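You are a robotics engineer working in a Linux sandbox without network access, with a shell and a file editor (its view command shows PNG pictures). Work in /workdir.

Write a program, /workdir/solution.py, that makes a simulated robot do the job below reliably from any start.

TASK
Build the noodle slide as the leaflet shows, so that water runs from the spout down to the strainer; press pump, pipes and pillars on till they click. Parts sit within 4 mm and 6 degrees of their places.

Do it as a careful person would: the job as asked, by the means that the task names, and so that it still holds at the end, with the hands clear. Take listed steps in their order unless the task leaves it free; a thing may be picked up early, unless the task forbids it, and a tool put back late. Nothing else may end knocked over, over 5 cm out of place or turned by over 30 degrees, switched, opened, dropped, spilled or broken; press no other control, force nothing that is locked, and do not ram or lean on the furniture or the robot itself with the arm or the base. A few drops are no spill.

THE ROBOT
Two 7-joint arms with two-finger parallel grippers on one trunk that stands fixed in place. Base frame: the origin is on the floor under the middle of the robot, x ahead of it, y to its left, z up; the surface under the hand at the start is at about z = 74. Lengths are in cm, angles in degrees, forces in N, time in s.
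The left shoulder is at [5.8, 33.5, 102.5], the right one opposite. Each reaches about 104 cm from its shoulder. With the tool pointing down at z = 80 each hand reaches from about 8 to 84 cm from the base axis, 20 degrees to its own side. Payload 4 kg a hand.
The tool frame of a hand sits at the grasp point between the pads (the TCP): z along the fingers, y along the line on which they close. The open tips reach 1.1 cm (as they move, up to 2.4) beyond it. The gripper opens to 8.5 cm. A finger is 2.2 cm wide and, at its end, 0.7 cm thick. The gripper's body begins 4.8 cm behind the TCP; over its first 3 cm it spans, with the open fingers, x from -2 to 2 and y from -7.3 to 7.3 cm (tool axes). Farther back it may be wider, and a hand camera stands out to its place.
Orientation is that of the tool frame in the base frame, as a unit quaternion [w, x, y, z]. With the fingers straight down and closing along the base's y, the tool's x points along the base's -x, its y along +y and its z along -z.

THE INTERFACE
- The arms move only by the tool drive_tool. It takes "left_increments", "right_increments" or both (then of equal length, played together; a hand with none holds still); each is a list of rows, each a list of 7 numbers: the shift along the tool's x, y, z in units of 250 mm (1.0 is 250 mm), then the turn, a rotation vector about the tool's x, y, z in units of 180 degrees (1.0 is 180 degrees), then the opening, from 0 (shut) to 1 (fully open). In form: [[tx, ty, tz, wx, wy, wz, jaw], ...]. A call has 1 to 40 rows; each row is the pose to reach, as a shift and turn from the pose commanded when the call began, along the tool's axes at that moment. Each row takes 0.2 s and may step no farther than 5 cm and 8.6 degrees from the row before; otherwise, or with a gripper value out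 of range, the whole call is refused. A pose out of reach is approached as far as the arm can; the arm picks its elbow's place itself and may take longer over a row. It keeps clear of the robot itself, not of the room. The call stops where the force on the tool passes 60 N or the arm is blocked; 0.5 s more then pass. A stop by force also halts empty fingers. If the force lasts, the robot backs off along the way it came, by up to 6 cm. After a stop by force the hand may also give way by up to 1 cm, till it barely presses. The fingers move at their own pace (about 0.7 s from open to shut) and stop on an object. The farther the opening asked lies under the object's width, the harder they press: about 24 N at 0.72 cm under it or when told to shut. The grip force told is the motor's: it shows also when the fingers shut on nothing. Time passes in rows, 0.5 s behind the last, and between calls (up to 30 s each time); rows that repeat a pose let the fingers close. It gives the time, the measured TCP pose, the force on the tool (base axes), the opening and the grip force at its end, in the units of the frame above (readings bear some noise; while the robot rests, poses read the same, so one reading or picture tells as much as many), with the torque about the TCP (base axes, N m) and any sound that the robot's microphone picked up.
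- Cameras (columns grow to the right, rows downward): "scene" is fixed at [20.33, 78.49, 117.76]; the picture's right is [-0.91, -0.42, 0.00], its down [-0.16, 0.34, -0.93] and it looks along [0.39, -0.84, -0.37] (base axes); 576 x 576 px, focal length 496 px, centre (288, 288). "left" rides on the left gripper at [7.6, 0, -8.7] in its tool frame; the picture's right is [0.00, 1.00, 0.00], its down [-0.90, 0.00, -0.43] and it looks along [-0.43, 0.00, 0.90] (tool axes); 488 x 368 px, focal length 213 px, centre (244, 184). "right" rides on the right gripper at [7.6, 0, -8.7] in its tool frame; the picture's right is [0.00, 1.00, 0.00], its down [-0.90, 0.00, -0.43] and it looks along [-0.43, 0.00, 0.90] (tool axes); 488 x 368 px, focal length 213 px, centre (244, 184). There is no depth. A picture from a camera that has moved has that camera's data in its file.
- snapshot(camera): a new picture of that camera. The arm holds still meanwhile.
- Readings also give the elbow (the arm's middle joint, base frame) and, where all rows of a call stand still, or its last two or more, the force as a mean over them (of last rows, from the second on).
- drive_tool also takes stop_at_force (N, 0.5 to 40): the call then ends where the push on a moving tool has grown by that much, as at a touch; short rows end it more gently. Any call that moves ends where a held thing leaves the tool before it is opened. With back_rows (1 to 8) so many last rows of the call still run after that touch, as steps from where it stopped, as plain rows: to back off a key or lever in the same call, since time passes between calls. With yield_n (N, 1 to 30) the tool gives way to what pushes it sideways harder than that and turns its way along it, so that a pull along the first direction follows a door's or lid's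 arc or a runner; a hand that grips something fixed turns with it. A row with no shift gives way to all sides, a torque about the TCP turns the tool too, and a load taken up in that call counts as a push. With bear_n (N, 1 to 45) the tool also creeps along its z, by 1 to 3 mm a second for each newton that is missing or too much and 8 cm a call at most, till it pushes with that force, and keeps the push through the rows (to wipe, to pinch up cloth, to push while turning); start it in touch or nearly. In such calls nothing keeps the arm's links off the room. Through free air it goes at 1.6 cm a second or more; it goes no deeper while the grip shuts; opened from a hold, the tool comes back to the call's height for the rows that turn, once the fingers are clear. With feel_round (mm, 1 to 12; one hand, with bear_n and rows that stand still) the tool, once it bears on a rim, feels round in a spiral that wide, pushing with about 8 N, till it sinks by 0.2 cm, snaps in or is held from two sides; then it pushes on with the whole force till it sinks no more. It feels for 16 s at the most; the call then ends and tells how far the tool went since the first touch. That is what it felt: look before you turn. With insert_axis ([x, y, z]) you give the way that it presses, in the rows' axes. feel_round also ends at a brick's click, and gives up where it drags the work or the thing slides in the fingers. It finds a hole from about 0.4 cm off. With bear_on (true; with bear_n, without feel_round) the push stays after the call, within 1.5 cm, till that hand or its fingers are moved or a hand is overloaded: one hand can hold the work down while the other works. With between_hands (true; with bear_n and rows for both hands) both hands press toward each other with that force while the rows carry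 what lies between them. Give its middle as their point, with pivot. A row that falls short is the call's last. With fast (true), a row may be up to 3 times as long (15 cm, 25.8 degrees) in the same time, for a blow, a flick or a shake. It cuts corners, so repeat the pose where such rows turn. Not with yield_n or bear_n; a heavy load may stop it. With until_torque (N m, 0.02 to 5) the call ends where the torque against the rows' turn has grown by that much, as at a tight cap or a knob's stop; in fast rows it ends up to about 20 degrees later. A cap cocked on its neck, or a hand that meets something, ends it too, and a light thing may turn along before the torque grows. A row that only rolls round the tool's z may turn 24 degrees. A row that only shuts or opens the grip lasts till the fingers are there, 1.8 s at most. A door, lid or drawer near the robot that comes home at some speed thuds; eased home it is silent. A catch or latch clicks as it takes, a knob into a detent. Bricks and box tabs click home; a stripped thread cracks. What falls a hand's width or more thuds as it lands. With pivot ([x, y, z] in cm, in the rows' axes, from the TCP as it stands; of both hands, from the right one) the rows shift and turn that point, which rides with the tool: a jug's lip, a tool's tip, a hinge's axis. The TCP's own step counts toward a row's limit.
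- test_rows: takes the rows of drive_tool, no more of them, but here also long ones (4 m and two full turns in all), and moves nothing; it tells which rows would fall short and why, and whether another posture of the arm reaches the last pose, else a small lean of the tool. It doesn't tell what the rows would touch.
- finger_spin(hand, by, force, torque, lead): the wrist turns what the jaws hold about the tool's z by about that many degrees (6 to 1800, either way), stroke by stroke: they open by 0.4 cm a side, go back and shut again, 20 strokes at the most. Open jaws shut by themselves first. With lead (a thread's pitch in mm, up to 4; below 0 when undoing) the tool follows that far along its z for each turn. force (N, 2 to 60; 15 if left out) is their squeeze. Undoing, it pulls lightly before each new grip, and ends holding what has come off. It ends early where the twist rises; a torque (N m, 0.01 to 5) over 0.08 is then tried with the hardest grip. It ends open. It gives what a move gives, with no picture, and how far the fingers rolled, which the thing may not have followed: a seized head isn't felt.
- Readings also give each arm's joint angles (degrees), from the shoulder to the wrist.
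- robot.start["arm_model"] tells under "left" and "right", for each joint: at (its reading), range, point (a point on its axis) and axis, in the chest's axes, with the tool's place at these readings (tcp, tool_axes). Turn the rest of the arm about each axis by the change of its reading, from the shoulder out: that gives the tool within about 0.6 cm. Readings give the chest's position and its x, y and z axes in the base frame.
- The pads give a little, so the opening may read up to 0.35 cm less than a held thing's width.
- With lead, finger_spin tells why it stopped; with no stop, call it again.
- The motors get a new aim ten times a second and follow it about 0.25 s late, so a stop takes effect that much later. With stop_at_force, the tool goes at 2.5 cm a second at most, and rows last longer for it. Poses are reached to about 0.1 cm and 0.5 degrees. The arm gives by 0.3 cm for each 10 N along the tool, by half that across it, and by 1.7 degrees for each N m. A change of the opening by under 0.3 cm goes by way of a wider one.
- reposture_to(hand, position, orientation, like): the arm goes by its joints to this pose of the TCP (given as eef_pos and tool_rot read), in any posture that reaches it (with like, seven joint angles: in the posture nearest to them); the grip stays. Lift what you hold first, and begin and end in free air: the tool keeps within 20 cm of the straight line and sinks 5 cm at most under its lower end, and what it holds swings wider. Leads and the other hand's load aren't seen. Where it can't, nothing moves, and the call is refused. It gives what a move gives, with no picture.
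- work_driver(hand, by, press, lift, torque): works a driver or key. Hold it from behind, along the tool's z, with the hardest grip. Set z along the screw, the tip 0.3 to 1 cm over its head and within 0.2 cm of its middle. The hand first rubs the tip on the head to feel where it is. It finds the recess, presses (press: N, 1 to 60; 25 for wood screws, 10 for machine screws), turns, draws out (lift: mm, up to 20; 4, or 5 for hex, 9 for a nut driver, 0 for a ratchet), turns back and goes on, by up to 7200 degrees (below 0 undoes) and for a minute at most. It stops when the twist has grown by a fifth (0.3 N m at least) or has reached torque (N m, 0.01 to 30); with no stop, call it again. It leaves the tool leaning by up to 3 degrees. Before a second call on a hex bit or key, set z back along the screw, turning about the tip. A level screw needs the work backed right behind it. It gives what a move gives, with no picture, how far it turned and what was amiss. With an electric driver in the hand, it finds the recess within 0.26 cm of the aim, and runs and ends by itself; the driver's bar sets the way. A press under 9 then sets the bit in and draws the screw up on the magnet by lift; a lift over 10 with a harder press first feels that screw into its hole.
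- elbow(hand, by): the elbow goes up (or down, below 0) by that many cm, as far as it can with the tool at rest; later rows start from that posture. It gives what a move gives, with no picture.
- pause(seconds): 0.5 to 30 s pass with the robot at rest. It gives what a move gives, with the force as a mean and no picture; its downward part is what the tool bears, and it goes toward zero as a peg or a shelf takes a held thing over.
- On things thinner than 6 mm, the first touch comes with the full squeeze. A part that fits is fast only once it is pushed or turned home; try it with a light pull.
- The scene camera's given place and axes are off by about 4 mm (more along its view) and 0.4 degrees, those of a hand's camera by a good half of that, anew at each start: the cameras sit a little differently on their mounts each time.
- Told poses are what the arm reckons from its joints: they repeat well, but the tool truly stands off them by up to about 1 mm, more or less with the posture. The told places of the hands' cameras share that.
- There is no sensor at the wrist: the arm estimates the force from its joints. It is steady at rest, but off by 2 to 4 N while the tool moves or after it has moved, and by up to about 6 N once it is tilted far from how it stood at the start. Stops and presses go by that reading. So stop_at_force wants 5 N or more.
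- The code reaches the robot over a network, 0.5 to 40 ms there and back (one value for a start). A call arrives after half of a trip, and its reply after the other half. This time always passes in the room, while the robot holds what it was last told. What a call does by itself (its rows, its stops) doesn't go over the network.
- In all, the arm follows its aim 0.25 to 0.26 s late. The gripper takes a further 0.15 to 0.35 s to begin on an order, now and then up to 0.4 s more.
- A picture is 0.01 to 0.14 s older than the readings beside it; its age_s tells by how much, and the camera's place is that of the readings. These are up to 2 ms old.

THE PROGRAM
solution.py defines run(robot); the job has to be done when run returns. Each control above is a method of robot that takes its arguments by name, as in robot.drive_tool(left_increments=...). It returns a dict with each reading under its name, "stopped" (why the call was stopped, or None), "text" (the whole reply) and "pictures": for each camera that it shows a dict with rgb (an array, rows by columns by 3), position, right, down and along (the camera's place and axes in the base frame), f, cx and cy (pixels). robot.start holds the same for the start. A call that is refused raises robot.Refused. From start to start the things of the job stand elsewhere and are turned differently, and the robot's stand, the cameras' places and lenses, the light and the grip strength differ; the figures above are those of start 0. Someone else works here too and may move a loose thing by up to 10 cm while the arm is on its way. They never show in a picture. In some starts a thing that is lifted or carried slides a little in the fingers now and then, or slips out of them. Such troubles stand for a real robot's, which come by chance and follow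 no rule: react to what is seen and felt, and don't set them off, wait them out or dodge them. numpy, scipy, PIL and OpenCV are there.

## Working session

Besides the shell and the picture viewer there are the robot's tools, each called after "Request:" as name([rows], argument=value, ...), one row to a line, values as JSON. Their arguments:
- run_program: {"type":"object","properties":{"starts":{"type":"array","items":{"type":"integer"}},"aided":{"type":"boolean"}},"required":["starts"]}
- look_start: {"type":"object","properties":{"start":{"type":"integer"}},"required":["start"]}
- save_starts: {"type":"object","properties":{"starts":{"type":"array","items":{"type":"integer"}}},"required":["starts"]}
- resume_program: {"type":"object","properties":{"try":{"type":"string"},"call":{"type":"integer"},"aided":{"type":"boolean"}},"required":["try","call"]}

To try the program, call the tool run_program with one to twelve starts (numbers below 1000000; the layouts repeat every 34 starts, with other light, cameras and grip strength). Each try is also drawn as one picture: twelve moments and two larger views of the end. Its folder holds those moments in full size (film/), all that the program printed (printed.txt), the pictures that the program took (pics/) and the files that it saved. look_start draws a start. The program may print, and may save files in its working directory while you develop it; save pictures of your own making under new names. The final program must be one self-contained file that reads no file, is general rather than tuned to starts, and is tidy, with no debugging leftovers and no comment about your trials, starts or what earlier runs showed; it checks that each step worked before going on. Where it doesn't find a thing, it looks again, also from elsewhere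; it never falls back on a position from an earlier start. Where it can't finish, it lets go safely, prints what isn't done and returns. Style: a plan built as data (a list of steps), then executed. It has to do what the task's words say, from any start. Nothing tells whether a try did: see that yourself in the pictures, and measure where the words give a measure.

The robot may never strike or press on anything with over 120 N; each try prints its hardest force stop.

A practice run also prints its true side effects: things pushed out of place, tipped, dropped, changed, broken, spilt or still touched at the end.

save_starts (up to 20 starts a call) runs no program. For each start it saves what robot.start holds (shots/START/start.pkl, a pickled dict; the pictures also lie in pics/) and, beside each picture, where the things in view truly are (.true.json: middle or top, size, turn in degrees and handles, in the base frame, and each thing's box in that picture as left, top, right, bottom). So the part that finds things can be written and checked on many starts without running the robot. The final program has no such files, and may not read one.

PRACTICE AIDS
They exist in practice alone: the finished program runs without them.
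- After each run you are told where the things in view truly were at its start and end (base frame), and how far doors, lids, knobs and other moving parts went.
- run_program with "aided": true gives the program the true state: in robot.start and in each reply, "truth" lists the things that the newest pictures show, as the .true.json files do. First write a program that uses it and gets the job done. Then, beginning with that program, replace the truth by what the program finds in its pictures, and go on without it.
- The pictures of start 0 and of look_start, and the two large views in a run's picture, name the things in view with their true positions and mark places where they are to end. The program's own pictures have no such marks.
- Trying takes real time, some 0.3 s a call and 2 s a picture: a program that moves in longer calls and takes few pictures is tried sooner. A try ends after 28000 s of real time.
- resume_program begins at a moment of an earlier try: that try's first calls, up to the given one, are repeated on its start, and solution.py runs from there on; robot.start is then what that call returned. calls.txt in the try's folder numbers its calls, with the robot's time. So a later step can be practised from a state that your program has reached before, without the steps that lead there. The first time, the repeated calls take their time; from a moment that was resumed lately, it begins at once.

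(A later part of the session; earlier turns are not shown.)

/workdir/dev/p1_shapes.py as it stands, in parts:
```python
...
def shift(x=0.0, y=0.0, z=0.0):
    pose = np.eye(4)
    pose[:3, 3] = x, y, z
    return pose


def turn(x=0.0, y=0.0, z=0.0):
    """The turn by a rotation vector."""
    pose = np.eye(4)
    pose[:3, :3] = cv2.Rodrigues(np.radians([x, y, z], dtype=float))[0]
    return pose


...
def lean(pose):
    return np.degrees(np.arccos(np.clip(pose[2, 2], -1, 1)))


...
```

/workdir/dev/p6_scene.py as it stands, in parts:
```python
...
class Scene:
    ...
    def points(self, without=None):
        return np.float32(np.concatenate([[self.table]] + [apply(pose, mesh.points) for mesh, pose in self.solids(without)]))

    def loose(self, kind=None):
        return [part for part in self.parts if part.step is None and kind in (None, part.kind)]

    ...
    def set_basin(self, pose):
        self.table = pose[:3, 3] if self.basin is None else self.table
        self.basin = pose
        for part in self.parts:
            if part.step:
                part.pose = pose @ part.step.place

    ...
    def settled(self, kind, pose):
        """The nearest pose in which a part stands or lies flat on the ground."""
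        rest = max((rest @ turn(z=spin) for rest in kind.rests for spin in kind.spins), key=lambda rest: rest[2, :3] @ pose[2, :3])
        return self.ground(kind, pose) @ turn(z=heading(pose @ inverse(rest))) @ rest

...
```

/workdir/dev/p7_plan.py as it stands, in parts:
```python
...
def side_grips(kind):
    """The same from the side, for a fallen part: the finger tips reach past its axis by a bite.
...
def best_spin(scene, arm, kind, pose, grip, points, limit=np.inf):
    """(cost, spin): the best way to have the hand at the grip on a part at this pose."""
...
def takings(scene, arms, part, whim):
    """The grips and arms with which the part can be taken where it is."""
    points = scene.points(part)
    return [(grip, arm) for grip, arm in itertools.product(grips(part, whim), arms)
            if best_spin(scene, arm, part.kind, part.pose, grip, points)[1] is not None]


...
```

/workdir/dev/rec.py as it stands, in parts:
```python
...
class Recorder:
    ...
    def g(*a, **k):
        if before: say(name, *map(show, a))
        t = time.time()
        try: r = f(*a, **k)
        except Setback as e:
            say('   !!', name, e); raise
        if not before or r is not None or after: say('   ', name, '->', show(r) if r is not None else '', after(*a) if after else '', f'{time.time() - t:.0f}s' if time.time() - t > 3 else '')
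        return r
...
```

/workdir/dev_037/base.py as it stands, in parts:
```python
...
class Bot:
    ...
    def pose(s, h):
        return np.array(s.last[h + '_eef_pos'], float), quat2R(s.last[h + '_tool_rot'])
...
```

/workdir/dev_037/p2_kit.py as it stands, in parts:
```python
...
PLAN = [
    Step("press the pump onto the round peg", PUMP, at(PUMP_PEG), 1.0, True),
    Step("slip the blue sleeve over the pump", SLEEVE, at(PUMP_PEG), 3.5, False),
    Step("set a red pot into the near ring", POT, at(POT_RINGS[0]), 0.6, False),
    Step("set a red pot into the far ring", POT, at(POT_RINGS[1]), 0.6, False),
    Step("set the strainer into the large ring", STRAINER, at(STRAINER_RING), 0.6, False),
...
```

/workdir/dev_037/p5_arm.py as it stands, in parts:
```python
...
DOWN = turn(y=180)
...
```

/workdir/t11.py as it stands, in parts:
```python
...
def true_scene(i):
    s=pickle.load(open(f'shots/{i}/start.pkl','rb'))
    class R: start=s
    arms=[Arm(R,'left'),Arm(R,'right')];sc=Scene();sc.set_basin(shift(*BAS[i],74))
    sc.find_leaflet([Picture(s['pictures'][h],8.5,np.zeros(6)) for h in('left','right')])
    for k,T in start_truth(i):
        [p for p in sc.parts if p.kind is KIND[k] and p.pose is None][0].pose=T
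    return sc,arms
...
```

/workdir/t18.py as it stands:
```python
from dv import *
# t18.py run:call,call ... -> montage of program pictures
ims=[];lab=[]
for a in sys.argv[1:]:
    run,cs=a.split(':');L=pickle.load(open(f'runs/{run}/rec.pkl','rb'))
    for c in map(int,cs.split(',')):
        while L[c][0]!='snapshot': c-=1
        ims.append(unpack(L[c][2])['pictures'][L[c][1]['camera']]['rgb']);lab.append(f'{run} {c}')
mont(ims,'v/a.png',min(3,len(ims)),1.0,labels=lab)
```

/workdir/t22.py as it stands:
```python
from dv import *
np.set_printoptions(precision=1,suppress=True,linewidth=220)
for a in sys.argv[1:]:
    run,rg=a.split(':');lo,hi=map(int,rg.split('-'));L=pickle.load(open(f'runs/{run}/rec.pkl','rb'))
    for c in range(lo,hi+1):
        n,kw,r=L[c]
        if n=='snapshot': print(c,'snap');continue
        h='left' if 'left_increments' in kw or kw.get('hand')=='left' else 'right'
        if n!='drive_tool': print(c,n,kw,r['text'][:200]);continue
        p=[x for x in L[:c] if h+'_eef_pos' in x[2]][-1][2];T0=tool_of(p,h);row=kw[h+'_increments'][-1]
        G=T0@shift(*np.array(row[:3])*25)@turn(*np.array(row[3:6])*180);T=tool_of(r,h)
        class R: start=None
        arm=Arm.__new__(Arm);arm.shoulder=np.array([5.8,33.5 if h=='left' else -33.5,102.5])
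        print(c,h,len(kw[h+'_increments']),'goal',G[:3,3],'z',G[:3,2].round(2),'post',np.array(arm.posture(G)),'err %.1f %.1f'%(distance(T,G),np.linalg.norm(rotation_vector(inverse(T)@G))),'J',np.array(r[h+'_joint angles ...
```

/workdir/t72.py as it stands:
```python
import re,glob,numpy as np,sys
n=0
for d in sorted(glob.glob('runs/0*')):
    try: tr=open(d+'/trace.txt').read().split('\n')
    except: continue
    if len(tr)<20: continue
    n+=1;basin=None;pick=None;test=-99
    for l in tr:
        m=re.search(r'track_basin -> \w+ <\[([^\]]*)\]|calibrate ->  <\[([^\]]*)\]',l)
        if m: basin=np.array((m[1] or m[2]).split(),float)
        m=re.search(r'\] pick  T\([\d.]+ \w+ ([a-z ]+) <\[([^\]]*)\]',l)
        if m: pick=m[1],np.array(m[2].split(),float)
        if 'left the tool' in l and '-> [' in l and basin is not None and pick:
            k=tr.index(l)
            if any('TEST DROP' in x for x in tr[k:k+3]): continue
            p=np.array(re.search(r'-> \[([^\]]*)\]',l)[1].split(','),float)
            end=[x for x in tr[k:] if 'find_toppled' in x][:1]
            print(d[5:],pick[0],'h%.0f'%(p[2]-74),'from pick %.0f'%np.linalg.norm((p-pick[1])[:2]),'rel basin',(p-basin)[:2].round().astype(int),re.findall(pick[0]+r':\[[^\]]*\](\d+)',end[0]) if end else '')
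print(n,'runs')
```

Request:
run_program(starts=[136,137,138,139,140,141,142,143], aided=true)

```text
start 136: the program ran to its end; ended at 1319 s after 624 calls; force stops 0; side effects: none; picture: runs/040_start136/film.png
truly, at the start (base frame, cm): green chute middle [43.9, 25.0, 76.4], turned -95.0 degrees; green chute middle [51.9, 25.4, 76.4], turned 83.0 degrees; green chute middle [64.8, 28.3, 76.4], turned -90.0 degrees; green chute middle [77.9, 29.8, 76.4], turned 175.0 degrees; blue filter sleeve middle [45.6, -48.0, 75.4], turned 57.0 degrees; water spout middle [32.8, 11.6, 75.6], turned 100.0 degrees; noodle strainer middle [47.4, -27.0, 76.0], turned 156.0 degrees; red relish pot middle [76.4, -41.1, 76.0], turned 156.0 degrees; red relish pot middle [41.2, -40.0, 76.0], turned -26.0 degrees; red pillar middle [71.2, 16.9, 82.4], turned -177.0 degrees; yellow pillar middle [66.8, -32.4, 80.4], turned 148.0 degrees; blue pillar middle [74.8, -19.2, 78.4], turned 27.0 degrees; white pillar middle [73.0, -29.0, 76.4], turned 11.0 degrees; little white pump middle [37.9, -16.7, 76.4], turned 70.0 degrees; long green pipe middle [51.9, -35.3, 79.9], turned -97.0 degrees; short brown pipe middle [76.2, -6.8, 78.3], turned -81.0 degrees
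truly, at the end (base frame, cm): green chute middle [45.4, -40.8, 76.4], turned 0.0 degrees; green chute middle [51.9, 25.4, 76.4], turned 83.0 degrees; green chute middle [64.8, 28.3, 76.4], turned -90.0 degrees; green chute middle [39.3, 40.1, 76.4], turned 0.0 degrees; blue filter sleeve middle [52.0, 1.4, 76.0], turned 100.0 degrees; water spout middle [32.8, 11.6, 75.6], turned 100.0 degrees; noodle strainer middle [47.4, 6.5, 76.6], turned 120.0 degrees; red relish pot middle [54.3, -5.6, 76.6], turned -142.0 degrees; red relish pot middle [60.0, -3.4, 76.6], turned 19.0 degrees; red pillar middle [60.3, -40.9, 82.4], turned 90.0 degrees; yellow pillar middle [54.3, -28.8, 80.4], turned -180.0 degrees; blue pillar middle [39.3, -28.9, 78.4], turned -90.0 degrees; white pillar middle [78.6, -25.2, 75.3], turned -70.0 degrees; little white pump middle [52.0, 1.5, 77.0], turned 164.0 degrees; long green pipe middle [52.0, 1.5, 83.9], turned -62.0 degrees; short brown pipe middle [76.2, -6.8, 78.3], turned -81.0 degrees
press the pump onto the round peg: the pump slipped out of the fingers
press the green pipe onto the pump: the green pipe slipped out of the fingers
press the green pipe onto the pump: the left hand fell short of its aim
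press the white pillar onto the white peg: the white pillar slipped out of the fingers
press the white pillar onto the white peg: no grip on the white pillar was within reach
press the white pillar onto the white peg: no grip on the white pillar was within reach
press the white pillar onto the white peg: no grip on the white pillar was within reach
press the white pillar onto the white peg: no grip on the white pillar was within reach
press the white pillar onto the white peg: no grip on the white pillar was within reach
press the white pillar onto the white peg: no grip on the white pillar was within reach
press the white pillar onto the white peg: no grip on the white pillar was within reach
press the white pillar onto the white peg: the fingers missed the white pillar
press the white pillar onto the white peg: no grip on the white pillar was within reach
press the white pillar onto the white peg: no grip on the white pillar was within reach
not done: press the white pillar onto the white peg
not done: press the blue pillar onto the blue peg
not done: press the yellow pillar onto the yellow peg
not done: press the red pillar onto the red peg
not done: set a chute on the white pillar
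not done: set a chute on the blue pillar
not done: set a chute on the yellow pillar
not done: set a chute on the red pillar
not done: press the brown pipe onto the green pipe
not done: set the spout on the brown pipe, over the top chute

start 137: the program ran to its end; ended at 835 s after 466 calls; force stops 0; side effects: none; picture: runs/040_start137/film.png
truly, at the start (base frame, cm): green chute middle [45.4, 21.8, 76.4], turned -93.0 degrees; green chute middle [54.5, 23.8, 76.4], turned 91.0 degrees; green chute middle [62.3, 19.3, 76.4], turned -96.0 degrees; green chute middle [75.7, 27.9, 76.4], turned -70.0 degrees; blue filter sleeve middle [36.9, -9.0, 75.4], turned 127.0 degrees; water spout middle [38.3, 16.4, 75.6], turned 89.0 degrees; noodle strainer middle [47.9, -30.7, 76.0], turned 113.0 degrees; red relish pot middle [39.7, -42.8, 76.0], turned 46.0 degrees; red relish pot middle [51.0, -57.2, 76.0], turned 80.0 degrees; red pillar middle [65.2, -28.1, 82.4], turned 50.0 degrees; yellow pillar middle [68.3, -47.4, 80.4], turned -90.0 degrees; blue pillar middle [47.3, -44.7, 78.4], turned -12.0 degrees; white pillar middle [72.5, -41.8, 76.4], turned -108.0 degrees; little white pump middle [36.2, -34.6, 76.4], turned 134.0 degrees; long green pipe middle [57.5, -42.9, 79.9], turned -58.0 degrees; short brown pipe middle [64.6, -53.5, 78.3], turned 122.0 degrees
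truly, at the end (base frame, cm): green chute middle [58.3, 0.5, 80.4], turned 180.0 degrees; green chute middle [65.0, -9.7, 84.4], turned 90.0 degrees; green chute middle [48.0, -6.3, 92.4], turned -90.0 degrees; green chute middle [54.8, -16.5, 88.4], turned 0.0 degrees; blue filter sleeve middle [52.1, -3.5, 76.0], turned 143.0 degrees; water spout middle [50.4, -1.8, 97.2], turned 135.0 degrees; noodle strainer middle [47.4, 1.5, 76.6], turned 63.0 degrees; red relish pot middle [60.0, -8.3, 76.6], turned 87.0 degrees; red relish pot middle [54.4, -10.6, 76.6], turned 168.0 degrees; red pillar middle [48.0, -6.4, 83.0], turned 90.0 degrees; yellow pillar middle [54.9, -16.5, 81.0], turned -90.0 degrees; blue pillar middle [65.0, -9.6, 79.0], turned 0.0 degrees; white pillar middle [58.2, 0.5, 77.0], turned 180.0 degrees; little white pump middle [52.0, -3.5, 77.0], turned 131.0 degrees; long green pipe middle [52.0, -3.5, 83.9], turned -22.0 degrees; short brown pipe middle [52.0, -3.5, 92.7], turned 141.0 degrees
press the white pillar onto the white peg: the white pillar slipped out of the fingers
set a chute on the blue pillar: the chute slipped out of the fingers
set the spout on the brown pipe, over the top chute: the spout slipped out of the fingers

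start 138: the program ran to its end; ended at 1240 s after 552 calls; force stops 0; side effects: none; picture: runs/040_start138/film.png
truly, at the start (base frame, cm): green chute middle [37.2, 39.9, 76.4], turned 118.0 degrees; green chute middle [48.6, 30.4, 76.4], turned 90.0 degrees; green chute middle [55.7, 40.8, 76.4], turned 87.0 degrees; green chute middle [64.0, 28.6, 76.4], turned 91.0 degrees; blue filter sleeve middle [38.3, -46.6, 75.4], turned -27.0 degrees; water spout middle [30.0, 13.8, 75.6], turned -137.0 degrees; noodle strainer middle [56.3, -40.3, 76.0], turned -175.0 degrees; red relish pot middle [40.4, -25.5, 76.0], turned 28.0 degrees; red relish pot middle [37.4, -35.0, 76.0], turned -84.0 degrees; red pillar middle [73.3, -17.9, 82.4], turned -4.0 degrees; yellow pillar middle [54.5, -24.1, 80.4], turned -17.0 degrees; blue pillar middle [67.2, -33.7, 78.4], turned -129.0 degrees; white pillar middle [81.1, -24.0, 76.4], turned -61.0 degrees; little white pump middle [33.1, -21.7, 76.4], turned -26.0 degrees; long green pipe middle [50.4, -30.1, 79.9], turned -101.0 degrees; short brown pipe middle [62.7, -19.3, 78.3], turned 86.0 degrees
truly, at the end (base frame, cm): green chute middle [37.2, 39.9, 76.4], turned 118.0 degrees; green chute middle [48.6, 30.4, 76.4], turned 90.0 degrees; green chute middle [55.7, 40.8, 76.4], turned 87.0 degrees; green chute middle [64.0, 28.6, 76.4], turned 91.0 degrees; water spout middle [30.0, 13.8, 75.6], turned -137.0 degrees; noodle strainer middle [42.3, 11.5, 76.6], turned 141.0 degrees; red relish pot middle [49.4, -0.6, 76.6], turned 48.0 degrees; red relish pot middle [55.0, 1.6, 76.6], turned -47.0 degrees; red pillar middle [43.4, 45.0, 82.4], turned 89.0 degrees; yellow pillar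 middle [34.4, 24.0, 80.4], turned 91.0 degrees; blue pillar middle [46.4, -41.9, 78.4], turned -90.0 degrees; white pillar middle [48.1, -28.6, 75.3], turned 61.0 degrees; little white pump middle [47.0, 6.5, 77.0], turned 19.0 degrees; long green pipe middle [47.0, 6.5, 83.9], turned -56.0 degrees; short brown pipe middle [34.5, -36.0, 78.3], turned 77.0 degrees
press the white pillar onto the white peg: the white pillar slipped out of the fingers
press the white pillar onto the white peg: no grip on the white pillar was within reach
press the white pillar onto the white peg: no grip on the white pillar was within reach
press the white pillar onto the white peg: no grip on the white pillar was within reach
press the white pillar onto the white peg: no grip on the white pillar was within reach
press the white pillar onto the white peg: no grip on the white pillar was within reach
press the white pillar onto the white peg: no grip on the white pillar was within reach
press the white pillar onto the white peg: no grip on the white pillar was within reach
press the white pillar onto the white peg: no grip on the white pillar was within reach
not done: press the white pillar onto the white peg
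not done: press the blue pillar onto the blue peg
not done: press the yellow pillar onto the yellow peg
not done: press the red pillar onto the red peg
not done: set a chute on the white pillar
not done: set a chute on the blue pillar
not done: set a chute on the yellow pillar
not done: set a chute on the red pillar
not done: press the brown pipe onto the green pipe
not done: set the spout on the brown pipe, over the top chute

start 139: the program ran to its end; ended at 1022 s after 562 calls; force stops 0; side effects: none; picture: runs/040_start139/film.png
truly, at the start (base frame, cm): green chute middle [40.5, 28.6, 76.4], turned -86.0 degrees; green chute middle [47.7, 41.3, 76.4], turned -93.0 degrees; green chute middle [54.6, 29.0, 76.4], turned -92.0 degrees; green chute middle [73.6, 33.3, 76.4], turned 18.0 degrees; blue filter sleeve middle [33.2, -15.5, 75.4], turned -73.0 degrees; water spout middle [34.1, 20.6, 75.6], turned 88.0 degrees; noodle strainer middle [48.5, -20.4, 76.0], turned -77.0 degrees; red relish pot middle [41.3, -30.7, 76.0], turned -98.0 degrees; red relish pot middle [39.7, -39.8, 76.0], turned -133.0 degrees; red pillar middle [68.1, -24.4, 82.4], turned -140.0 degrees; yellow pillar middle [61.2, -33.1, 80.4], turned -55.0 degrees; blue pillar middle [69.5, -12.9, 78.4], turned 23.0 degrees; white pillar middle [68.4, -30.2, 76.4], turned 86.0 degrees; little white pump middle [49.8, -32.7, 76.4], turned -174.0 degrees; long green pipe middle [54.9, -35.6, 79.9], turned -90.0 degrees; short brown pipe middle [59.9, -26.1, 78.3], turned 60.0 degrees
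truly, at the end (base frame, cm): green chute middle [43.0, 3.6, 92.4], turned -90.0 degrees; green chute middle [53.2, 10.5, 80.4], turned 180.0 degrees; green chute middle [59.9, 0.3, 84.4], turned 90.0 degrees; green chute middle [49.8, -6.6, 88.4], turned 0.0 degrees; blue filter sleeve middle [47.0, 6.5, 76.0], turned -12.0 degrees; water spout middle [45.4, 8.2, 97.2], turned 134.0 degrees; noodle strainer middle [42.3, 11.4, 76.6], turned -116.0 degrees; red relish pot middle [49.3, -0.6, 76.6], turned -46.0 degrees; red relish pot middle [54.9, 1.5, 76.6], turned -87.0 degrees; red pillar middle [43.0, 3.6, 83.0], turned 180.0 degrees; yellow pillar middle [49.8, -6.5, 81.0], turned -91.0 degrees; blue pillar middle [60.0, 0.3, 79.0], turned 0.0 degrees; white pillar middle [53.1, 10.4, 77.0], turned -180.0 degrees; little white pump middle [47.0, 6.5, 77.0], turned 64.0 degrees; long green pipe middle [47.0, 6.5, 83.9], turned -37.0 degrees; short brown pipe middle [47.0, 6.5, 92.7], turned 48.0 degrees
set a red pot into the far ring: the red pot slipped out of the fingers
set the strainer into the large ring: the strainer slipped out of the fingers
set a chute on the red pillar: the chute slipped out of the fingers

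start 140: the program ran to its end; ended at 3051 s after 1395 calls; force stops 0; side effects: ns spout on the floor; picture: runs/040_start140/film.png
truly, at the start (base frame, cm): green chute middle [51.7, 22.8, 76.4], turned -85.0 degrees; green chute middle [58.6, 25.4, 76.4], turned 90.0 degrees; green chute middle [65.9, 28.0, 76.4], turned 89.0 degrees; green chute middle [81.6, 20.9, 76.4], turned -10.0 degrees; blue filter sleeve middle [43.1, -40.7, 75.4], turned -161.0 degrees; water spout middle [44.6, 18.1, 75.6], turned 103.0 degrees; noodle strainer middle [50.9, -25.3, 76.0], turned -67.0 degrees; red relish pot middle [83.3, -37.5, 76.0], turned 7.0 degrees; red relish pot middle [52.1, -51.5, 76.0], turned 138.0 degrees; red pillar middle [65.6, -31.0, 82.4], turned -70.0 degrees; yellow pillar middle [66.8, -24.3, 80.4], turned -160.0 degrees; blue pillar middle [67.6, -47.7, 78.4], turned -33.0 degrees; white pillar middle [53.1, -38.2, 76.4], turned 162.0 degrees; little white pump middle [73.1, -31.4, 76.4], turned -160.0 degrees; long green pipe middle [69.0, -39.8, 79.9], turned -85.0 degrees; short brown pipe middle [63.6, -39.5, 78.3], turned 118.0 degrees
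truly, at the end (base frame, cm): green chute middle [47.7, 34.1, 76.4], turned 0.0 degrees; green chute middle [68.6, 25.2, 76.4], turned 0.0 degrees; green chute middle [67.3, 5.6, 79.4], turned -179.0 degrees; green chute middle [62.6, -28.8, 76.4], turned 0.0 degrees; blue filter sleeve middle [56.9, 1.6, 76.0], turned -124.0 degrees; water spout middle [19.3, 38.3, 1.1], turned 30.0 degrees; noodle strainer middle [52.3, 6.5, 76.6], turned 160.0 degrees; red relish pot middle [64.9, -3.4, 76.6], turned 27.0 degrees; red relish pot middle [59.3, -5.6, 76.6], turned -145.0 degrees; red pillar middle [53.0, -1.4, 83.0], turned -90.0 degrees; yellow pillar middle [59.9, -11.5, 81.0], turned -90.0 degrees; blue pillar middle [70.0, -4.6, 79.0], turned 0.0 degrees; white pillar middle [63.1, 5.5, 77.0], turned 180.0 degrees; little white pump middle [57.0, 1.5, 77.0], turned -120.0 degrees; long green pipe middle [57.0, 1.5, 84.0], turned -61.0 degrees; short brown pipe middle [59.1, -0.8, 75.7], turned -47.0 degrees
set a red pot into the far ring: the red pot slipped out of the fingers
set the strainer into the large ring: the strainer slipped out of the fingers
set a chute on the blue pillar: the chute slipped out of the fingers
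set a chute on the blue pillar: the chute slipped out of the fingers
set the spout on the brown pipe, over the top chute: the spout slipped out of the fingers
set a chute on the white pillar: no grip on the chute was within reach
set a chute on the white pillar: no grip on the chute was within reach
set a chute on the white pillar: no grip on the chute was within reach
set a chute on the white pillar: no grip on the chute was within reach
set a chute on the white pillar: no grip on the spout was within reach
set a chute on the white pillar: the chute doesn't go on
set a chute on the white pillar: the chute isn't where it was
set a chute on the white pillar: the chute doesn't go on
set a chute on the white pillar: no grip on the spout was within reach
set a chute on the white pillar: no grip on the spout was within reach
set a chute on the white pillar: the chute doesn't sit right
set a chute on the white pillar: no grip on the chute was within reach
set a chute on the white pillar: no grip on the chute was within reach
set a chute on the white pillar: no grip on the chute was within reach
not done: set a chute on the white pillar
not done: set a chute on the blue pillar
not done: set a chute on the yellow pillar
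not done: set a chute on the red pillar
not done: set the spout on the brown pipe, over the top chute

start 141: the program ran to its end; ended at 2496 s after 1102 calls; force stops 0; side effects: ns spout on the floor; picture: runs/040_start141/film.png
truly, at the start (base frame, cm): green chute middle [36.3, 18.6, 76.4], turned -96.0 degrees; green chute middle [50.4, 27.2, 76.4], turned 70.0 degrees; green chute middle [60.8, 24.8, 76.4], turned -91.0 degrees; green chute middle [73.5, 33.0, 76.4], turned 46.0 degrees; blue filter sleeve middle [43.2, -35.7, 75.4], turned 43.0 degrees; water spout middle [39.2, 33.3, 75.6], turned 25.0 degrees; noodle strainer middle [48.0, -23.8, 76.0], turned -86.0 degrees; red relish pot middle [70.7, -43.2, 76.0], turned 160.0 degrees; red relish pot middle [45.1, -44.4, 76.0], turned -8.0 degrees; red pillar middle [75.0, -3.4, 82.4], turned -52.0 degrees; yellow pillar middle [66.0, -22.7, 80.4], turned 129.0 degrees; blue pillar middle [50.8, -37.0, 78.4], turned -161.0 degrees; white pillar middle [38.0, -46.6, 76.4], turned 112.0 degrees; little white pump middle [60.7, -33.1, 76.4], turned 9.0 degrees; long green pipe middle [58.1, -26.7, 79.9], turned -72.0 degrees; short brown pipe middle [68.8, -35.2, 78.3], turned 41.0 degrees
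truly, at the end (base frame, cm): green chute middle [63.5, 25.0, 76.4], turned 0.0 degrees; green chute middle [39.6, 24.5, 76.4], turned 0.0 degrees; green chute middle [63.5, -29.1, 76.4], turned 0.0 degrees; green chute middle [62.8, 3.2, 78.0], turned -172.0 degrees; blue filter sleeve middle [52.0, 1.4, 76.0], turned 66.0 degrees; water spout middle [10.2, 40.1, 1.6], turned 87.0 degrees; noodle strainer middle [47.3, 6.5, 76.6], turned 160.0 degrees; red relish pot middle [59.9, -3.4, 76.6], turned -146.0 degrees; red relish pot middle [54.3, -5.6, 76.6], turned 72.0 degrees; red pillar middle [48.0, -1.4, 83.0], turned -90.0 degrees; yellow pillar middle [54.9, -11.5, 81.0], turned 90.0 degrees; blue pillar middle [65.0, -4.6, 79.0], turned -90.0 degrees; white pillar middle [58.1, 5.5, 77.0], turned -180.0 degrees; little white pump middle [52.0, 1.5, 77.0], turned 8.0 degrees; long green pipe middle [52.0, 1.5, 83.9], turned -49.0 degrees; short brown pipe middle [52.0, 1.5, 92.7], turned 36.0 degrees
slip the blue sleeve over the pump: the blue sleeve isn't where it was
set a chute on the white pillar: the chute slipped out of the fingers
set a chute on the blue pillar: the chute slipped out of the fingers
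set the spout on the brown pipe, over the top chute: the spout slipped out of the fingers
set the spout on the brown pipe, over the top chute: no grip on the spout was within reach
set the spout on the brown pipe, over the top chute: no grip on the spout was within reach
set the spout on the brown pipe, over the top chute: no grip on the spout was within reach
set a chute on the white pillar: no grip on the chute was within reach
set a chute on the white pillar: no grip on the chute was within reach
set a chute on the white pillar: no grip on the chute was within reach
set a chute on the white pillar: the chute doesn't sit right
set a chute on the white pillar: no grip on the chute was within reach
set a chute on the white pillar: no grip on the chute was within reach
set a chute on the white pillar: no grip on the chute was within reach
set a chute on the white pillar: the chute isn't where it was
set a chute on the white pillar: no grip on the chute was within reach
set a chute on the white pillar: no grip on the chute was within reach
set a chute on the white pillar: no grip on the spout was within reach
set a chute on the white pillar: the chute doesn't go on
set a chute on the white pillar: no grip on the chute was within reach
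set a chute on the white pillar: the chute doesn't go on
not done: set a chute on the white pillar
not done: set a chute on the blue pillar
not done: set a chute on the yellow pillar
not done: set a chute on the red pillar
not done: set the spout on the brown pipe, over the top chute

start 142: the program ran to its end; ended at 1011 s after 545 calls; force stops 0; side effects: none; picture: runs/040_start142/film.png
truly, at the start (base frame, cm): green chute middle [40.7, 21.4, 76.4], turned -81.0 degrees; green chute middle [49.6, 19.8, 76.4], turned 90.0 degrees; green chute middle [56.5, 17.9, 76.4], turned -94.0 degrees; green chute middle [70.0, 30.2, 76.4], turned -91.0 degrees; blue filter sleeve middle [36.4, -39.2, 75.4], turned -21.0 degrees; water spout middle [32.8, 20.3, 75.6], turned 82.0 degrees; noodle strainer middle [63.4, -33.7, 76.0], turned -8.0 degrees; red relish pot middle [60.0, -50.8, 76.0], turned -174.0 degrees; red relish pot middle [33.4, -52.0, 76.0], turned -99.0 degrees; red pillar middle [51.1, -59.3, 82.4], turned 88.0 degrees; yellow pillar middle [43.6, -38.3, 80.4], turned -43.0 degrees; blue pillar middle [39.8, -54.0, 78.4], turned -99.0 degrees; white pillar middle [41.8, -26.8, 76.4], turned -137.0 degrees; little white pump middle [32.9, -6.4, 76.4], turned 127.0 degrees; long green pipe middle [57.6, -44.0, 79.9], turned -56.0 degrees; short brown pipe middle [71.3, -11.6, 78.3], turned -114.0 degrees
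truly, at the end (base frame, cm): green chute middle [53.1, 0.5, 80.4], turned 180.0 degrees; green chute middle [49.7, -16.5, 88.4], turned 0.0 degrees; green chute middle [42.9, -6.3, 92.4], turned -90.0 degrees; green chute middle [59.9, -9.7, 84.4], turned 89.0 degrees; blue filter sleeve middle [47.0, -3.5, 76.0], turned 53.0 degrees; water spout middle [45.3, -1.9, 97.2], turned 135.0 degrees; noodle strainer middle [42.3, 1.6, 76.6], turned -53.0 degrees; red relish pot middle [49.2, -10.6, 76.6], turned -96.0 degrees; red relish pot middle [54.8, -8.4, 76.6], turned -53.0 degrees; red pillar middle [42.9, -6.4, 83.0], turned 90.0 degrees; yellow pillar middle [49.7, -16.5, 81.0], turned 89.0 degrees; blue pillar middle [59.9, -9.6, 79.0], turned -1.0 degrees; white pillar middle [53.0, 0.5, 77.0], turned -91.0 degrees; little white pump middle [46.9, -3.5, 77.0], turned 138.0 degrees; long green pipe middle [46.9, -3.5, 83.9], turned -9.0 degrees; short brown pipe middle [46.9, -3.5, 92.7], turned -150.0 degrees
set a red pot into the far ring: the red pot slipped out of the fingers
press the green pipe onto the pump: the green pipe slipped out of the fingers
press the yellow pillar onto the yellow peg: the yellow pillar slipped out of the fingers

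start 143: the program ran to its end; ended at 957 s after 517 calls; force stops 0; side effects: none; picture: runs/040_start143/film.png
truly, at the start (base frame, cm): green chute middle [41.9, 1.0, 76.4], turned -99.0 degrees; green chute middle [53.5, 18.9, 76.4], turned 83.0 degrees; green chute middle [62.1, 20.1, 76.4], turned -93.0 degrees; green chute middle [70.9, 20.1, 76.4], turned 77.0 degrees; blue filter sleeve middle [69.1, -38.6, 75.4], turned -51.0 degrees; water spout middle [45.0, 28.4, 75.6], turned 68.0 degrees; noodle strainer middle [48.3, -54.6, 76.0], turned 11.0 degrees; red relish pot middle [76.5, -40.1, 76.0], turned -6.0 degrees; red relish pot middle [44.3, -27.5, 76.0], turned 169.0 degrees; red pillar middle [86.3, -42.6, 82.4], turned -33.0 degrees; yellow pillar middle [46.1, -34.6, 80.4], turned 99.0 degrees; blue pillar middle [80.9, -23.4, 78.4], turned -72.0 degrees; white pillar middle [58.1, -33.1, 76.4], turned 117.0 degrees; little white pump middle [41.4, -41.8, 76.4], turned -97.0 degrees; long green pipe middle [60.9, -47.0, 79.9], turned -93.0 degrees; short brown pipe middle [74.0, -52.4, 78.3], turned 153.0 degrees
truly, at the end (base frame, cm): green chute middle [69.9, -9.5, 84.4], turned 91.0 degrees; green chute middle [62.9, 0.6, 80.4], turned -180.0 degrees; green chute middle [59.7, -16.4, 88.4], turned 0.0 degrees; green chute middle [52.8, -6.3, 92.4], turned -89.0 degrees; blue filter sleeve middle [56.8, -3.4, 76.0], turned -20.0 degrees; water spout middle [55.2, -1.8, 97.2], turned 135.0 degrees; noodle strainer middle [52.1, 1.6, 76.6], turned -13.0 degrees; red relish pot middle [59.2, -10.5, 76.6], turned 14.0 degrees; red relish pot middle [64.7, -8.2, 76.6], turned 153.0 degrees; red pillar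 middle [52.8, -6.4, 83.0], turned 1.0 degrees; yellow pillar middle [59.8, -16.4, 81.0], turned 90.0 degrees; blue pillar middle [69.8, -9.4, 79.0], turned -90.0 degrees; white pillar middle [62.9, 0.6, 77.0], turned 90.0 degrees; little white pump middle [56.8, -3.4, 77.0], turned -110.0 degrees; long green pipe middle [56.8, -3.4, 83.9], turned -47.0 degrees; short brown pipe middle [56.8, -3.4, 92.7], turned 167.0 degrees
press the blue pillar onto the blue peg: the blue pillar slipped out of the fingers
set a chute on the yellow pillar: the chute slipped out of the fingers
```

```bash
cd /workdir; for r in 136 138; do echo == $r; grep -E "TEST DROP|find_toppled|plan_detour|plan_drag|drag ->|!! (attempt|look)" runs/040_start$r/trace.txt | cut -c1-220 | sed -n '1,44p'; done
```

```text
== 136
[56] TEST DROP pump [-13.76  -7.71   9.09]
[57]    !! attempt the pump slipped out of the fingers
[77]     find_toppled ->  pump:[47.1 -9.8 76.4]90 28s
[77]     plan_detour -> (T(2.7 right pump <[44.69 -9.75 76.42] yaw13.9 lean90.0> tilt48 o5.1 [0.88 0.   3.18] 165 270) <[ 60.4  -46.88  74.  ] yaw0.0 lean0.0>)  13s
[116]     find_toppled ->   28s
[222] TEST DROP green pipe [-4.51 -7.78 16.22]
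[223]    !! attempt the green pipe slipped out of the fingers
[243]     find_toppled ->   70s
[263]    !! attempt the left hand fell short of its aim
[282]     find_toppled ->   
[293] TEST DROP white pillar [ 13.08 -18.21  16.9 ]
[294]    !! attempt the white pillar slipped out of the fingers
[314]     find_toppled ->  white pillar:[ 78.5 -25.5  75.3]107 63s
[314]     plan_detour -> (T(1.3 right blue pillar <[ 74.82 -19.25  74.  ] yaw26.3 lean0.0> tilt12 o3.5 [0.  0.  5.4] 270 180) <[ 39.4  -28.88  74.  ] yaw0.0 lean0.0>)  14s
[332]     plan_detour -> (T(0.1 right yellow pillar <[ 66.81 -32.48  74.  ] yaw58.9 lean0.0> tilt0 o3.5 [0. 0. 9.] 90 180) <[ 54.4  -28.88  74.  ] yaw0.0 lean0.0>)  7s
[351]     plan_detour ->   5s
[351]     plan_drag -> (right <[ 77.9  -24.91  78.92] yaw150.0 lean168.0> [-6.5  0.   0. ])  9s
[357]     drag ->   12s
[357]    !! attempt no grip on the white pillar was within reach
[378]     find_toppled ->  white pillar:[ 78.5 -25.4  75.3]107 82s
[378]     plan_detour ->   176s
[378]     plan_drag -> (right <[ 77.89 -24.86  78.92] yaw150.0 lean168.0> [-6.5  0.   0. ])  8s
[383]     drag ->   25s
[383]    !! attempt no grip on the white pillar was within reach
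[402]     find_toppled ->  white pillar:[82.2 13.7 74.9]43 70s
[402]     plan_detour -> (T(4.0 right red pillar <[71.2  16.88 74.  ] yaw0.0 lean0.0> tilt36 o3.5 [ 0.  0. 13.] 180 90) <[ 60.4  -40.88  74.  ] yaw0.0 lean0.0>)  7s
[420]     plan_detour -> (T(6.5 left chute <[77.87 29.63 74.  ] yaw175.4 lean0.0> tilt17 o5.9 [0.  0.  3.7] 0 0) <[39.4  40.12 74.  ] yaw0.0 lean0.0>)  6s
[441]     plan_detour ->   
[441]    !! attempt no grip on the white pillar was within reach
[460]     find_toppled ->  white pillar:[85.  14.6 73.4]159 50s
[460]     plan_detour ->   
[460]     plan_drag ->   11s
[460]    !! attempt no grip on the white pillar was within reach
[482]     find_toppled ->  white pillar:[84.8 14.7 73.4]159 51s
[482]     plan_detour ->   
[482]     plan_drag ->   12s
[482]    !! attempt no grip on the white pillar was within reach
[500]     find_toppled ->  white pillar:[ 84.5 -24.3  75. ]152 21s
[500]     plan_detour ->   
[500]     plan_drag ->   4s
[500]    !! attempt no grip on the white pillar was within reach
[518]     find_toppled ->  white pillar:[ 78.6 -25.2  75.3]107 48s
[518]     plan_detour ->   79s
[518]     plan_drag -> (right <[ 77.9  -24.69  78.92] yaw150.0 lean168.0> [-6.5  0.   0. ])  7s
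== 138
[175] TEST DROP white pillar [ 29.66 -26.06  11.43]
[176]    !! attempt the white pillar slipped out of the fingers
[196]     find_toppled ->  white pillar:[ 84.2 -30.   75.3]107 60s
[196]     plan_detour -> (T(0.7 right red pillar <[ 73.27 -17.86  74.  ] yaw88.2 lean0.0> tilt0 o3.5 [ 0.  0. 13.] 90 180) <[ 40.38 -23.94  74.  ] yaw0.0 lean0.0>)  9s
[215]     plan_detour -> (T(0.1 right blue pillar <[ 67.13 -33.66  74.  ] yaw51.0 lean0.0> tilt0 o3.5 [0.  0.  5.4] 90 180) <[ 49.38 -35.94  74.  ] yaw0.0 lean0.0>)  5s
[234]     plan_detour ->   
[234]     plan_drag -> (right <[ 86.46 -29.25  77.08] yaw150.0 lean156.0> [-6.5  0.   0. ])  3s
[240]     drag ->   12s
[240]    !! attempt no grip on the white pillar was within reach
[261]     find_toppled ->  white pillar:[ 77.9 -29.2  75.3]107 44s
[261]     plan_detour ->   
[261]     plan_drag -> (right <[ 80.63 -28.62  77.23] yaw150.0 lean168.0> [-6.5  0.   0. ])  5s
[266]     drag ->   23s
[266]    !! attempt no grip on the white pillar was within reach
[289]     find_toppled ->  white pillar:[ 71.4 -28.4  75.3]107 52s
[289]     plan_detour -> (T(2.2 right brown pipe <[ 62.63 -19.33  74.  ] yaw-6.0 lean0.0> tilt12 o3.3 [0.  0.  5.2] 195 180) <[ 34.38 -35.94  74.  ] yaw0.0 lean0.0>)  472s
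[307]     plan_detour ->   429s
[307]     plan_drag -> (right <[ 74.93 -28.06  77.28] yaw0.0 lean180.0> [-6.5  0.   0. ])  7s
[313]     drag ->   24s
[313]    !! attempt no grip on the white pillar was within reach
[334]     find_toppled ->  white pillar:[ 65.7 -26.7  75.3]107 19s
[334]     plan_detour -> (T(1.4 right yellow pillar <[ 54.41 -24.06  74.  ] yaw71.3 lean0.0> tilt6 o3.5 [0. 0. 9.] 90 270) <[34.38 24.06 74.  ] yaw0.0 lean0.0>)  245s
[352]     plan_detour ->   224s
[352]     plan_drag -> (right <[ 69.73 -26.42  77.28] yaw0.0 lean180.0> [-6.5  0.   0. ])  6s
[359]     drag ->   27s
[359]    !! attempt no grip on the white pillar was within reach
[380]     find_toppled ->  white pillar:[ 60.8 -24.5  75.3]107 8s
[380]     plan_detour -> (T(1.4 right blue pillar <[ 49.31 -36.    74.  ] yaw88.2 lean0.0> tilt6 o3.5 [0.  0.  5.4] 90 180) <[ 46.38 -41.94  74.  ] yaw0.0 lean0.0>)  181s
[398]     plan_detour ->   194s
[398]     plan_drag -> (right <[ 65.33 -24.18  77.28] yaw0.0 lean180.0> [-6.5  0.   0. ])  
[404]     drag ->   24s
[404]    !! attempt no grip on the white pillar was within reach
[425]     find_toppled ->  white pillar:[ 56.4 -22.6  75.3]107 18s
[425]     plan_detour -> (T(1.0 left red pillar <[ 40.38 -23.96  74.  ] yaw179.7 lean0.0> tilt0 o3.5 [ 0.  0. 13.] 270 90) <[ 34.38 -23.94  74.  ] yaw0.0 lean0.0>)  153s
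[446]     plan_detour ->   144s
[446]     plan_drag -> (right <[ 60.68 -20.75  77.28] yaw0.0 lean180.0> [-3.29 -1.2   0.  ])  
[455]     drag ->   24s
[455]    !! attempt no grip on the white pillar was within reach
[476]     find_toppled ->  white pillar:[ 53.8 -23.4  75.3]107 16s
[476]     plan_detour ->   202s
[476]     plan_drag -> (right <[ 58.14 -21.54  77.28] yaw0.0 lean180.0> [-3.29 -1.2   0.  ])  3s
[481]     drag ->   24s
[481]    !! attempt no grip on the white pillar was within reach
[502]     find_toppled ->  white pillar:[ 51.3 -24.3  75.3]107 32s
```

```bash
cd /workdir && cat > t73.py <<'E'
from t65 import *
k=int(sys.argv[1]);sc,arms=true_scene(2)
for st in PLAN[:k]:
    c=sorted(sc.loose(st.kind),key=lambda p:p.pose is None);c[0].step=st
sc.set_basin(sc.basin)
st=PLAN[k];p=sc.loose(st.kind)[0]
for q in sc.loose():
    if q is not p: q.pose=None
print([round(lean(r)) for r in p.kind.rests],len(side_grips(p.kind)))
print(Counter((round(lean(w[1]@DOWN)),round(w[2],1)) for w in side_grips(p.kind)))
for yaw in range(0,360,45):
    p.pose=sc.settled(p.kind,shift(55,-25,74)@turn(z=yaw)@p.kind.sides[0])
    ways=takings(sc,arms,p,0)
    ok=[g for g,a in ways if any(best_spin(sc,b,p.kind,shift(55,y,74),g,sc.points(p))[1] is not None for b in [a] for y in (-25,))]
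    print(yaw,len(ways),sorted(Counter(round(lean(g.pose@DOWN)) for g,a in ways).items()),len(ok))
E
timeout 500 python t73.py 6; sed -n '/^def side_grips/,/^def grips/p' dev_033/p7_plan.py; grep -n "def strain" -A10 dev_033/p7_plan.py; grep -n "fallen" dev_033/p2_kit.py
```

```text
[0, 107] 286
Counter({(132, np.float64(3.2)): 30, (138, np.float64(3.2)): 30, (48, np.float64(3.2)): 27, (42, np.float64(3.2)): 26, (66, np.float64(3.2)): 24, (72, np.float64(3.2)): 24, (114, np.float64(3.2)): 24, (126, np.float64(3.2)): 24, (54, np.float64(3.2)): 23, (78, np.float64(3.2)): 18, (90, np.float64(3.2)): 18, (102, np.float64(3.2)): 18})
0 178 [(66, 8), (72, 13), (78, 8), (90, 10), (102, 12), (114, 17), (126, 30), (132, 42), (138, 38)] 0
45 119 [(66, 12), (72, 13), (78, 8), (90, 10), (102, 12), (114, 34), (126, 30)] 0
90 326 [(54, 10), (66, 28), (72, 48), (78, 32), (90, 40), (102, 24), (114, 34), (126, 30), (132, 42), (138, 38)] 0
135 244 [(72, 22), (78, 24), (90, 30), (102, 24), (114, 34), (126, 30), (132, 42), (138, 38)] 0
180 186 [(54, 10), (66, 24), (72, 26), (78, 16), (90, 26), (102, 12), (114, 17), (126, 15), (132, 21), (138, 19)] 0
225 116 [(90, 20), (102, 24), (114, 17), (126, 15), (132, 21), (138, 19)] 0
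270 364 [(66, 24), (72, 26), (78, 16), (90, 20), (102, 24), (114, 34), (126, 60), (132, 84), (138, 76)] 0
315 296 [(66, 12), (72, 13), (78, 16), (90, 20), (102, 24), (114, 46), (126, 45), (132, 63), (138, 57)] 0
63:def strain(arm, pose):
64-    """How awkward the pose is for the arm; infinite where it is out of reach."""
65-    if pose[2, 2] > -np.cos(np.radians(56)) or pose[1, 3] * arm.side < -28:
66-        return np.inf
67-    stretch, bend, roll = arm.posture(pose)
68-    if not (SHORTEST_STRETCH < stretch <= LONGEST_STRETCH and 12 < bend < SHARPEST_BEND and abs(roll) < 148):
69-        return np.inf
70-    return (max(0, abs(roll) - 110) / 30 + abs(roll) / 400 + max(0, 25 - bend) / 8
71-            + max(0, stretch - 70) / 2 + max(0, 40 - stretch) / 5)
72-
73-
102:        self.fallen = side_rest(mesh) if period < 360 else None
```

```bash
cd /workdir && awk -F'[][]' '$2>=351 && $2<=357 || $2>=378 && $2<=383' runs/040_start136/trace.txt | cut -c1-200; grep -E "TEST DROP|find_toppled|plan_detour|plan_drag|!! (attempt|look)" runs/040_start136/trace.txt | cut -c1-200 | sed -n '45,70p'; python t18.py 040_start136:314,402 ; python t22.py 040_start136:261-263 | cut -c1-250
```

```text
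[351]     relocate ->  yellow pillar<[ 54.36 -28.89  74.  ] yaw-179.8 lean0.0> 
[351]     set_down ->   11s
[351] attempt  press the white pillar onto the white peg 0
[351] rearrange  (white pillar) 0
[351]     plan_detour ->   5s
[351]     plan_drag -> (right <[ 77.9  -24.91  78.92] yaw150.0 lean168.0> [-6.5  0.   0. ])  9s
[355]       {'stop_at_force': 6.0} -> [77.92, -24.93, 79.98] F[-2.5, 0.4, 3.0] w0.0 stopped in row 13 (right hand): the force on the tool changed by as mu 
[356]       {'bear_n': 5.0} -> [71.42, -24.9, 78.32] F[-1.7, 0.1, 1.6] w0.0  
[357]     drag ->   12s
[357]    !! rearrange no grip on the white pillar was within reach
[357]    !! attempt no grip on the white pillar was within reach
[357] look_again 
[378]     track_basin -> True <[56.55 -3.09 74.  ] yaw0.0 lean0.0> 
[378]     misfit -> ((0.50 0.57 <[54.4  -5.67 74.61] yaw0.0 lean0.5>) 0.19)  
[378]     misfit -> ((0.48 0.56 <[60.05 -3.5  74.66] yaw0.0 lean0.4>) 0.14)  
[378]     misfit -> ((0.44 0.57 <[47.43  6.41 74.67] yaw0.0 lean0.2>) 0.09)  
[378]     find_parts ->  chute:[51.8 25.4] chute:[43.9 24.9] chute:[64.8 28.2] chute:[77.9 29.8] red pillar:[71.2 16.9] yellow pillar:[ 54.3 -28.9] blue pillar:[ 39.4 -28.9] brown pipe:[76.3 -6.9] spo
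[378]     find_toppled ->  white pillar:[ 78.5 -25.4  75.3]107 82s
[378] attempt  press the white pillar onto the white peg 1
[378] rearrange  (white pillar) 1
[378]     plan_detour ->   176s
[378]     plan_drag -> (right <[ 77.89 -24.86  78.92] yaw150.0 lean168.0> [-6.5  0.   0. ])  8s
[381]       {'stop_at_force': 6.0} -> [77.89, -24.84, 79.98] F[-2.2, -1.9, 1.8] w0.0 stopped in row 14 (right hand): the force on the tool changed by as mu 
[382]       {'bear_n': 5.0} -> [71.38, -24.83, 78.32] F[-1.6, -1.8, 1.7] w0.0  
[383]     drag ->   25s
[383]    !! rearrange no grip on the white pillar was within reach
[383]    !! attempt no grip on the white pillar was within reach
[383] look_again 
[545]     plan_detour -> (T(12.4 left white pillar <[32.85 44.02 78.36] yaw22.4 lean157.9> tilt138 o4.7 [1.09 0.   0.39] 270 180) <[ 63.4  -23.61  76.04] yaw-90.0 lean107.0>)  59s
[554]    !! attempt the fingers missed the white pillar
[576]     find_toppled ->  white pillar:[31.6 32.9 74.6]138 24s
[576]     plan_detour -> (T(5.9 right chute <[43.94 24.76 74.  ] yaw-95.4 lean0.0> tilt12 o5.9 [0.  0.  3.7] 0 0) <[ 45.4  -40.88  74.  ] yaw0.0 lean0.0>)  26s
[594]     plan_detour ->   4s
[594]     plan_drag -> (left <[32.83 35.27 75.23] yaw120.0 lean156.0> [-0.61 -3.45  0.  ])  3s
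[601]    !! attempt no grip on the white pillar was within reach
[621]     find_toppled ->  white pillar:[52.2  1.2 76.6]175 48s
[621]     plan_detour ->   7s
[621]     plan_drag ->   114s
[621]    !! attempt no grip on the white pillar was within reach
261 left 8 goal [52.1  1.4 86.6] z [ 0. -0. -1.] post [58.  59.5 -4.4 59.5 51.9] err 0.4 0.3 J [ 27.8  43.4 -11.6  78.3   9.3  58.3 -11. ] E [ 31.8  20.  133.1] 
262 left 3 goal [52.1  1.5 86.2] z [ 0. -0. -1.] post [57.7 58.3 -4.5 58.3 51.7] err 0.1 0.1 J [ 27.8  43.2 -11.5  78.7   9.3  57.9 -11. ] E [ 31.7  20.1 133.2] 
263 left 5 goal [51.9  1.6 93.2] z [ 0. -0. -1.] post [59.6 67.8 -4.6 67.8 51.4] err 1.6 0.6 J [ 27.6  40.1 -12.1  73.8   8.3  66.3 -10.1] E [ 30.2  21.  134.8] 
```

```bash
cd /workdir && for r in 140 141; do echo == $r; grep -E "TEST DROP|find_toppled|plan_detour|plan_drag|rearrange  |!! (attempt|look)" runs/040_start$r/trace.txt | cut -c1-190 | awk '/TEST DROP spout/{f=1} f' | head -26; done
```

```text
== 140
== 141
[564] TEST DROP spout [-19.61  35.35  29.03]
[565]    !! attempt the spout slipped out of the fingers
[584]     find_toppled ->  spout:[83.9 15.  74.7]105 44s
[584] rearrange  (spout) 0
[584]     plan_detour ->   
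[584]     plan_drag ->   6s
[584]    !! attempt no grip on the spout was within reach
[602]     find_toppled ->  spout:[83.9 15.1 74.7]105 38s
[602] rearrange  (spout) 1
[602]     plan_detour ->   
[602]     plan_drag ->   6s
[602]    !! attempt no grip on the spout was within reach
[620]     find_toppled ->  spout:[84.4 15.8 77.7]156 19s
[620] rearrange  (spout) 1
[620]     plan_detour ->   
[620]     plan_drag ->   4s
[620]    !! attempt no grip on the spout was within reach
[642]     find_toppled ->  spout:[50.5  3.1 77.6]104 27s
[642] rearrange  (spout) 2
[642]     plan_detour ->   
[642] rearrange  (chute) 0
[642]     plan_detour -> (T(2.6 left chute <[48.02 -1.37 90.  ] yaw-90.1 lean0.0> tilt6 o5.9 [2.   0.   3.56] 0 0) <[39.57 24.87 74.  ] yaw0.0 lean0.0>)  16s
[678]     find_toppled ->  spout:[50.1  7.3 78. ]85 55s
[678] rearrange  (spout) 0
[678]     plan_detour ->   8s
[678] rearrange  (chute) 0
```

```bash
cd /workdir && grep -E "TEST DROP|left the tool|find_toppled|plan_detour|plan_drag|rearrange  |!! (attempt|look)" runs/040_start140/trace.txt | cut -c1-200 | head -42; python t72.py | tail -5
```

```text
[113] TEST DROP red pot [ 21.87 -34.63  11.  ]
[114]    !! attempt the red pot slipped out of the fingers
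[135]     find_toppled ->   272s
[165] TEST DROP strainer [-10.46 -22.28  12.22]
[166]    !! attempt the strainer slipped out of the fingers
[187]     find_toppled ->   340s
[332] TEST DROP chute [-3.05 28.49  8.62]
[333]    !! attempt the chute slipped out of the fingers
[354]     find_toppled ->  chute:[64.  25.6 75.9]78 95s
[367]       {} -> [51.59, 22.87, 97.69] F[0.0, 0.7, 0.6] w0.0 stopped in row 7 (left hand): the held thing left the tool; the comman thud
[367]    !! attempt the chute slipped out of the fingers
[386]     find_toppled ->  chute:[63.9 25.5 75.9]78 chute:[49.9 36.2 75.9]78 56s
[386] rearrange  (chute chute chute) 1
[386]     plan_detour -> (T(5.3 left chute <[81.62 20.88 74.  ] yaw-10.4 lean0.0> tilt18 o5.9 [-2.    0.    3.84] 0 0) <[ 44.7 -28.8  74. ] yaw-135.0 lean0.0>)  7s
[426] rearrange  (chute chute) 0
[426]     plan_detour -> (T(6.3 left chute <[61.64 25.86 75.4 ] yaw84.6 lean78.0> tilt72 o5.4 [0.   2.33 0.86] 0 0) <[68.7  25.86 74.94] yaw0.0 lean16.0>)  4s
[464]     find_toppled ->  chute:[68.9 23.8 75.9]78 chute:[49.9 36.4 75.9]78 30s
[464] rearrange  (chute chute) 0
[464]     plan_detour -> (T(6.5 left chute <[69.06 26.13 75.4 ] yaw-1.4 lean78.0> tilt72 o5.4 [0.   2.33 0.86] 0 0) <[68.7  25.86 74.94] yaw0.0 lean16.0>)  6s
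[501]     find_toppled ->  chute:[68.4 25.  75.9]78 chute:[49.9 36.3 75.9]78 33s
[501] rearrange  (chute chute) 0
[501]     plan_detour -> (T(6.5 left chute <[68.85 27.27 75.4 ] yaw-8.5 lean78.0> tilt72 o5.4 [0.   2.33 0.86] 0 0) <[68.7  25.86 74.94] yaw0.0 lean16.0>)  7s
[540]     find_toppled ->  chute:[68.9 25.5 75.9]78 chute:[49.8 36.4 75.9]78 19s
[540] rearrange  (chute chute) 0
[540]     plan_detour -> (T(6.5 left chute <[69.19 27.76 75.4 ] yaw-4.8 lean78.0> tilt72 o5.4 [0.   2.33 0.86] 0 0) <[68.7  25.86 74.94] yaw0.0 lean16.0>)  5s
[577]     find_toppled ->  chute:[68.4 25.2 75.9]78 chute:[49.8 36.3 75.9]78 19s
[577] rearrange  (chute chute) 0
[577]     plan_detour -> (T(6.5 left chute <[68.75 27.5  75.4 ] yaw-7.2 lean78.0> tilt72 o5.4 [0.   2.33 0.86] 0 0) <[68.7  25.86 74.94] yaw0.0 lean16.0>)  5s
[614]     find_toppled ->  chute:[68.7 25.3 75.9]78 chute:[49.8 36.3 75.9]78 24s
[614] rearrange  (chute chute) 0
[614]     plan_detour -> (T(6.5 left chute <[68.94 27.6  75.4 ] yaw-2.9 lean78.0> tilt72 o5.4 [0.   2.33 0.86] 0 0) <[68.7  25.86 74.94] yaw0.0 lean16.0>)  4s
[653]     find_toppled ->  chute:[68.8 24.2 75.9]78 chute:[49.8 36.4 75.9]78 27s
[653] rearrange  (chute chute) 0
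[653]     plan_detour -> (T(6.5 left chute <[69.1  26.55 75.4 ] yaw-4.0 lean78.0> tilt72 o5.4 [0.   2.33 0.86] 0 0) <[68.7  25.86 74.94] yaw0.0 lean16.0>)  6s
[692]     find_toppled ->  chute:[49.8 36.3 75.9]78 23s
[711] rearrange  (chute) 0
[711]     plan_detour -> (T(6.5 left chute <[47.49 35.89 75.4 ] yaw-82.1 lean78.0> tilt72 o5.4 [-0.   -2.33  0.86] 0 0) <[65.7  25.86 74.94] yaw180.0 lean16.0>)  
[747]     find_toppled ->  chute:[65.8 25.3 75.9]78 10s
[747] rearrange  (chute) 0
[747]     plan_detour -> (T(6.7 left chute <[65.36 27.55 75.4 ] yaw-172.8 lean78.0> tilt72 o5.4 [-0.   -2.33  0.86] 0 0) <[65.7  25.86 74.94] yaw180.0 lean16.0>)  3s
[787]     find_toppled ->  chute:[66.  25.5 75.9]78 9s
[787] rearrange  (chute) 0
034_start114 spout h29 from pick 22 rel basin [-7  9] []
037_start117 red pot h24 from pick 0 rel basin [-16 -39] ['82']
040_start140 chute h24 from pick 0 rel basin [-10  26] ['78', '78']
040_start140 spout h19 from pick 0 rel basin [-16  19] ['80']
104 runs
```

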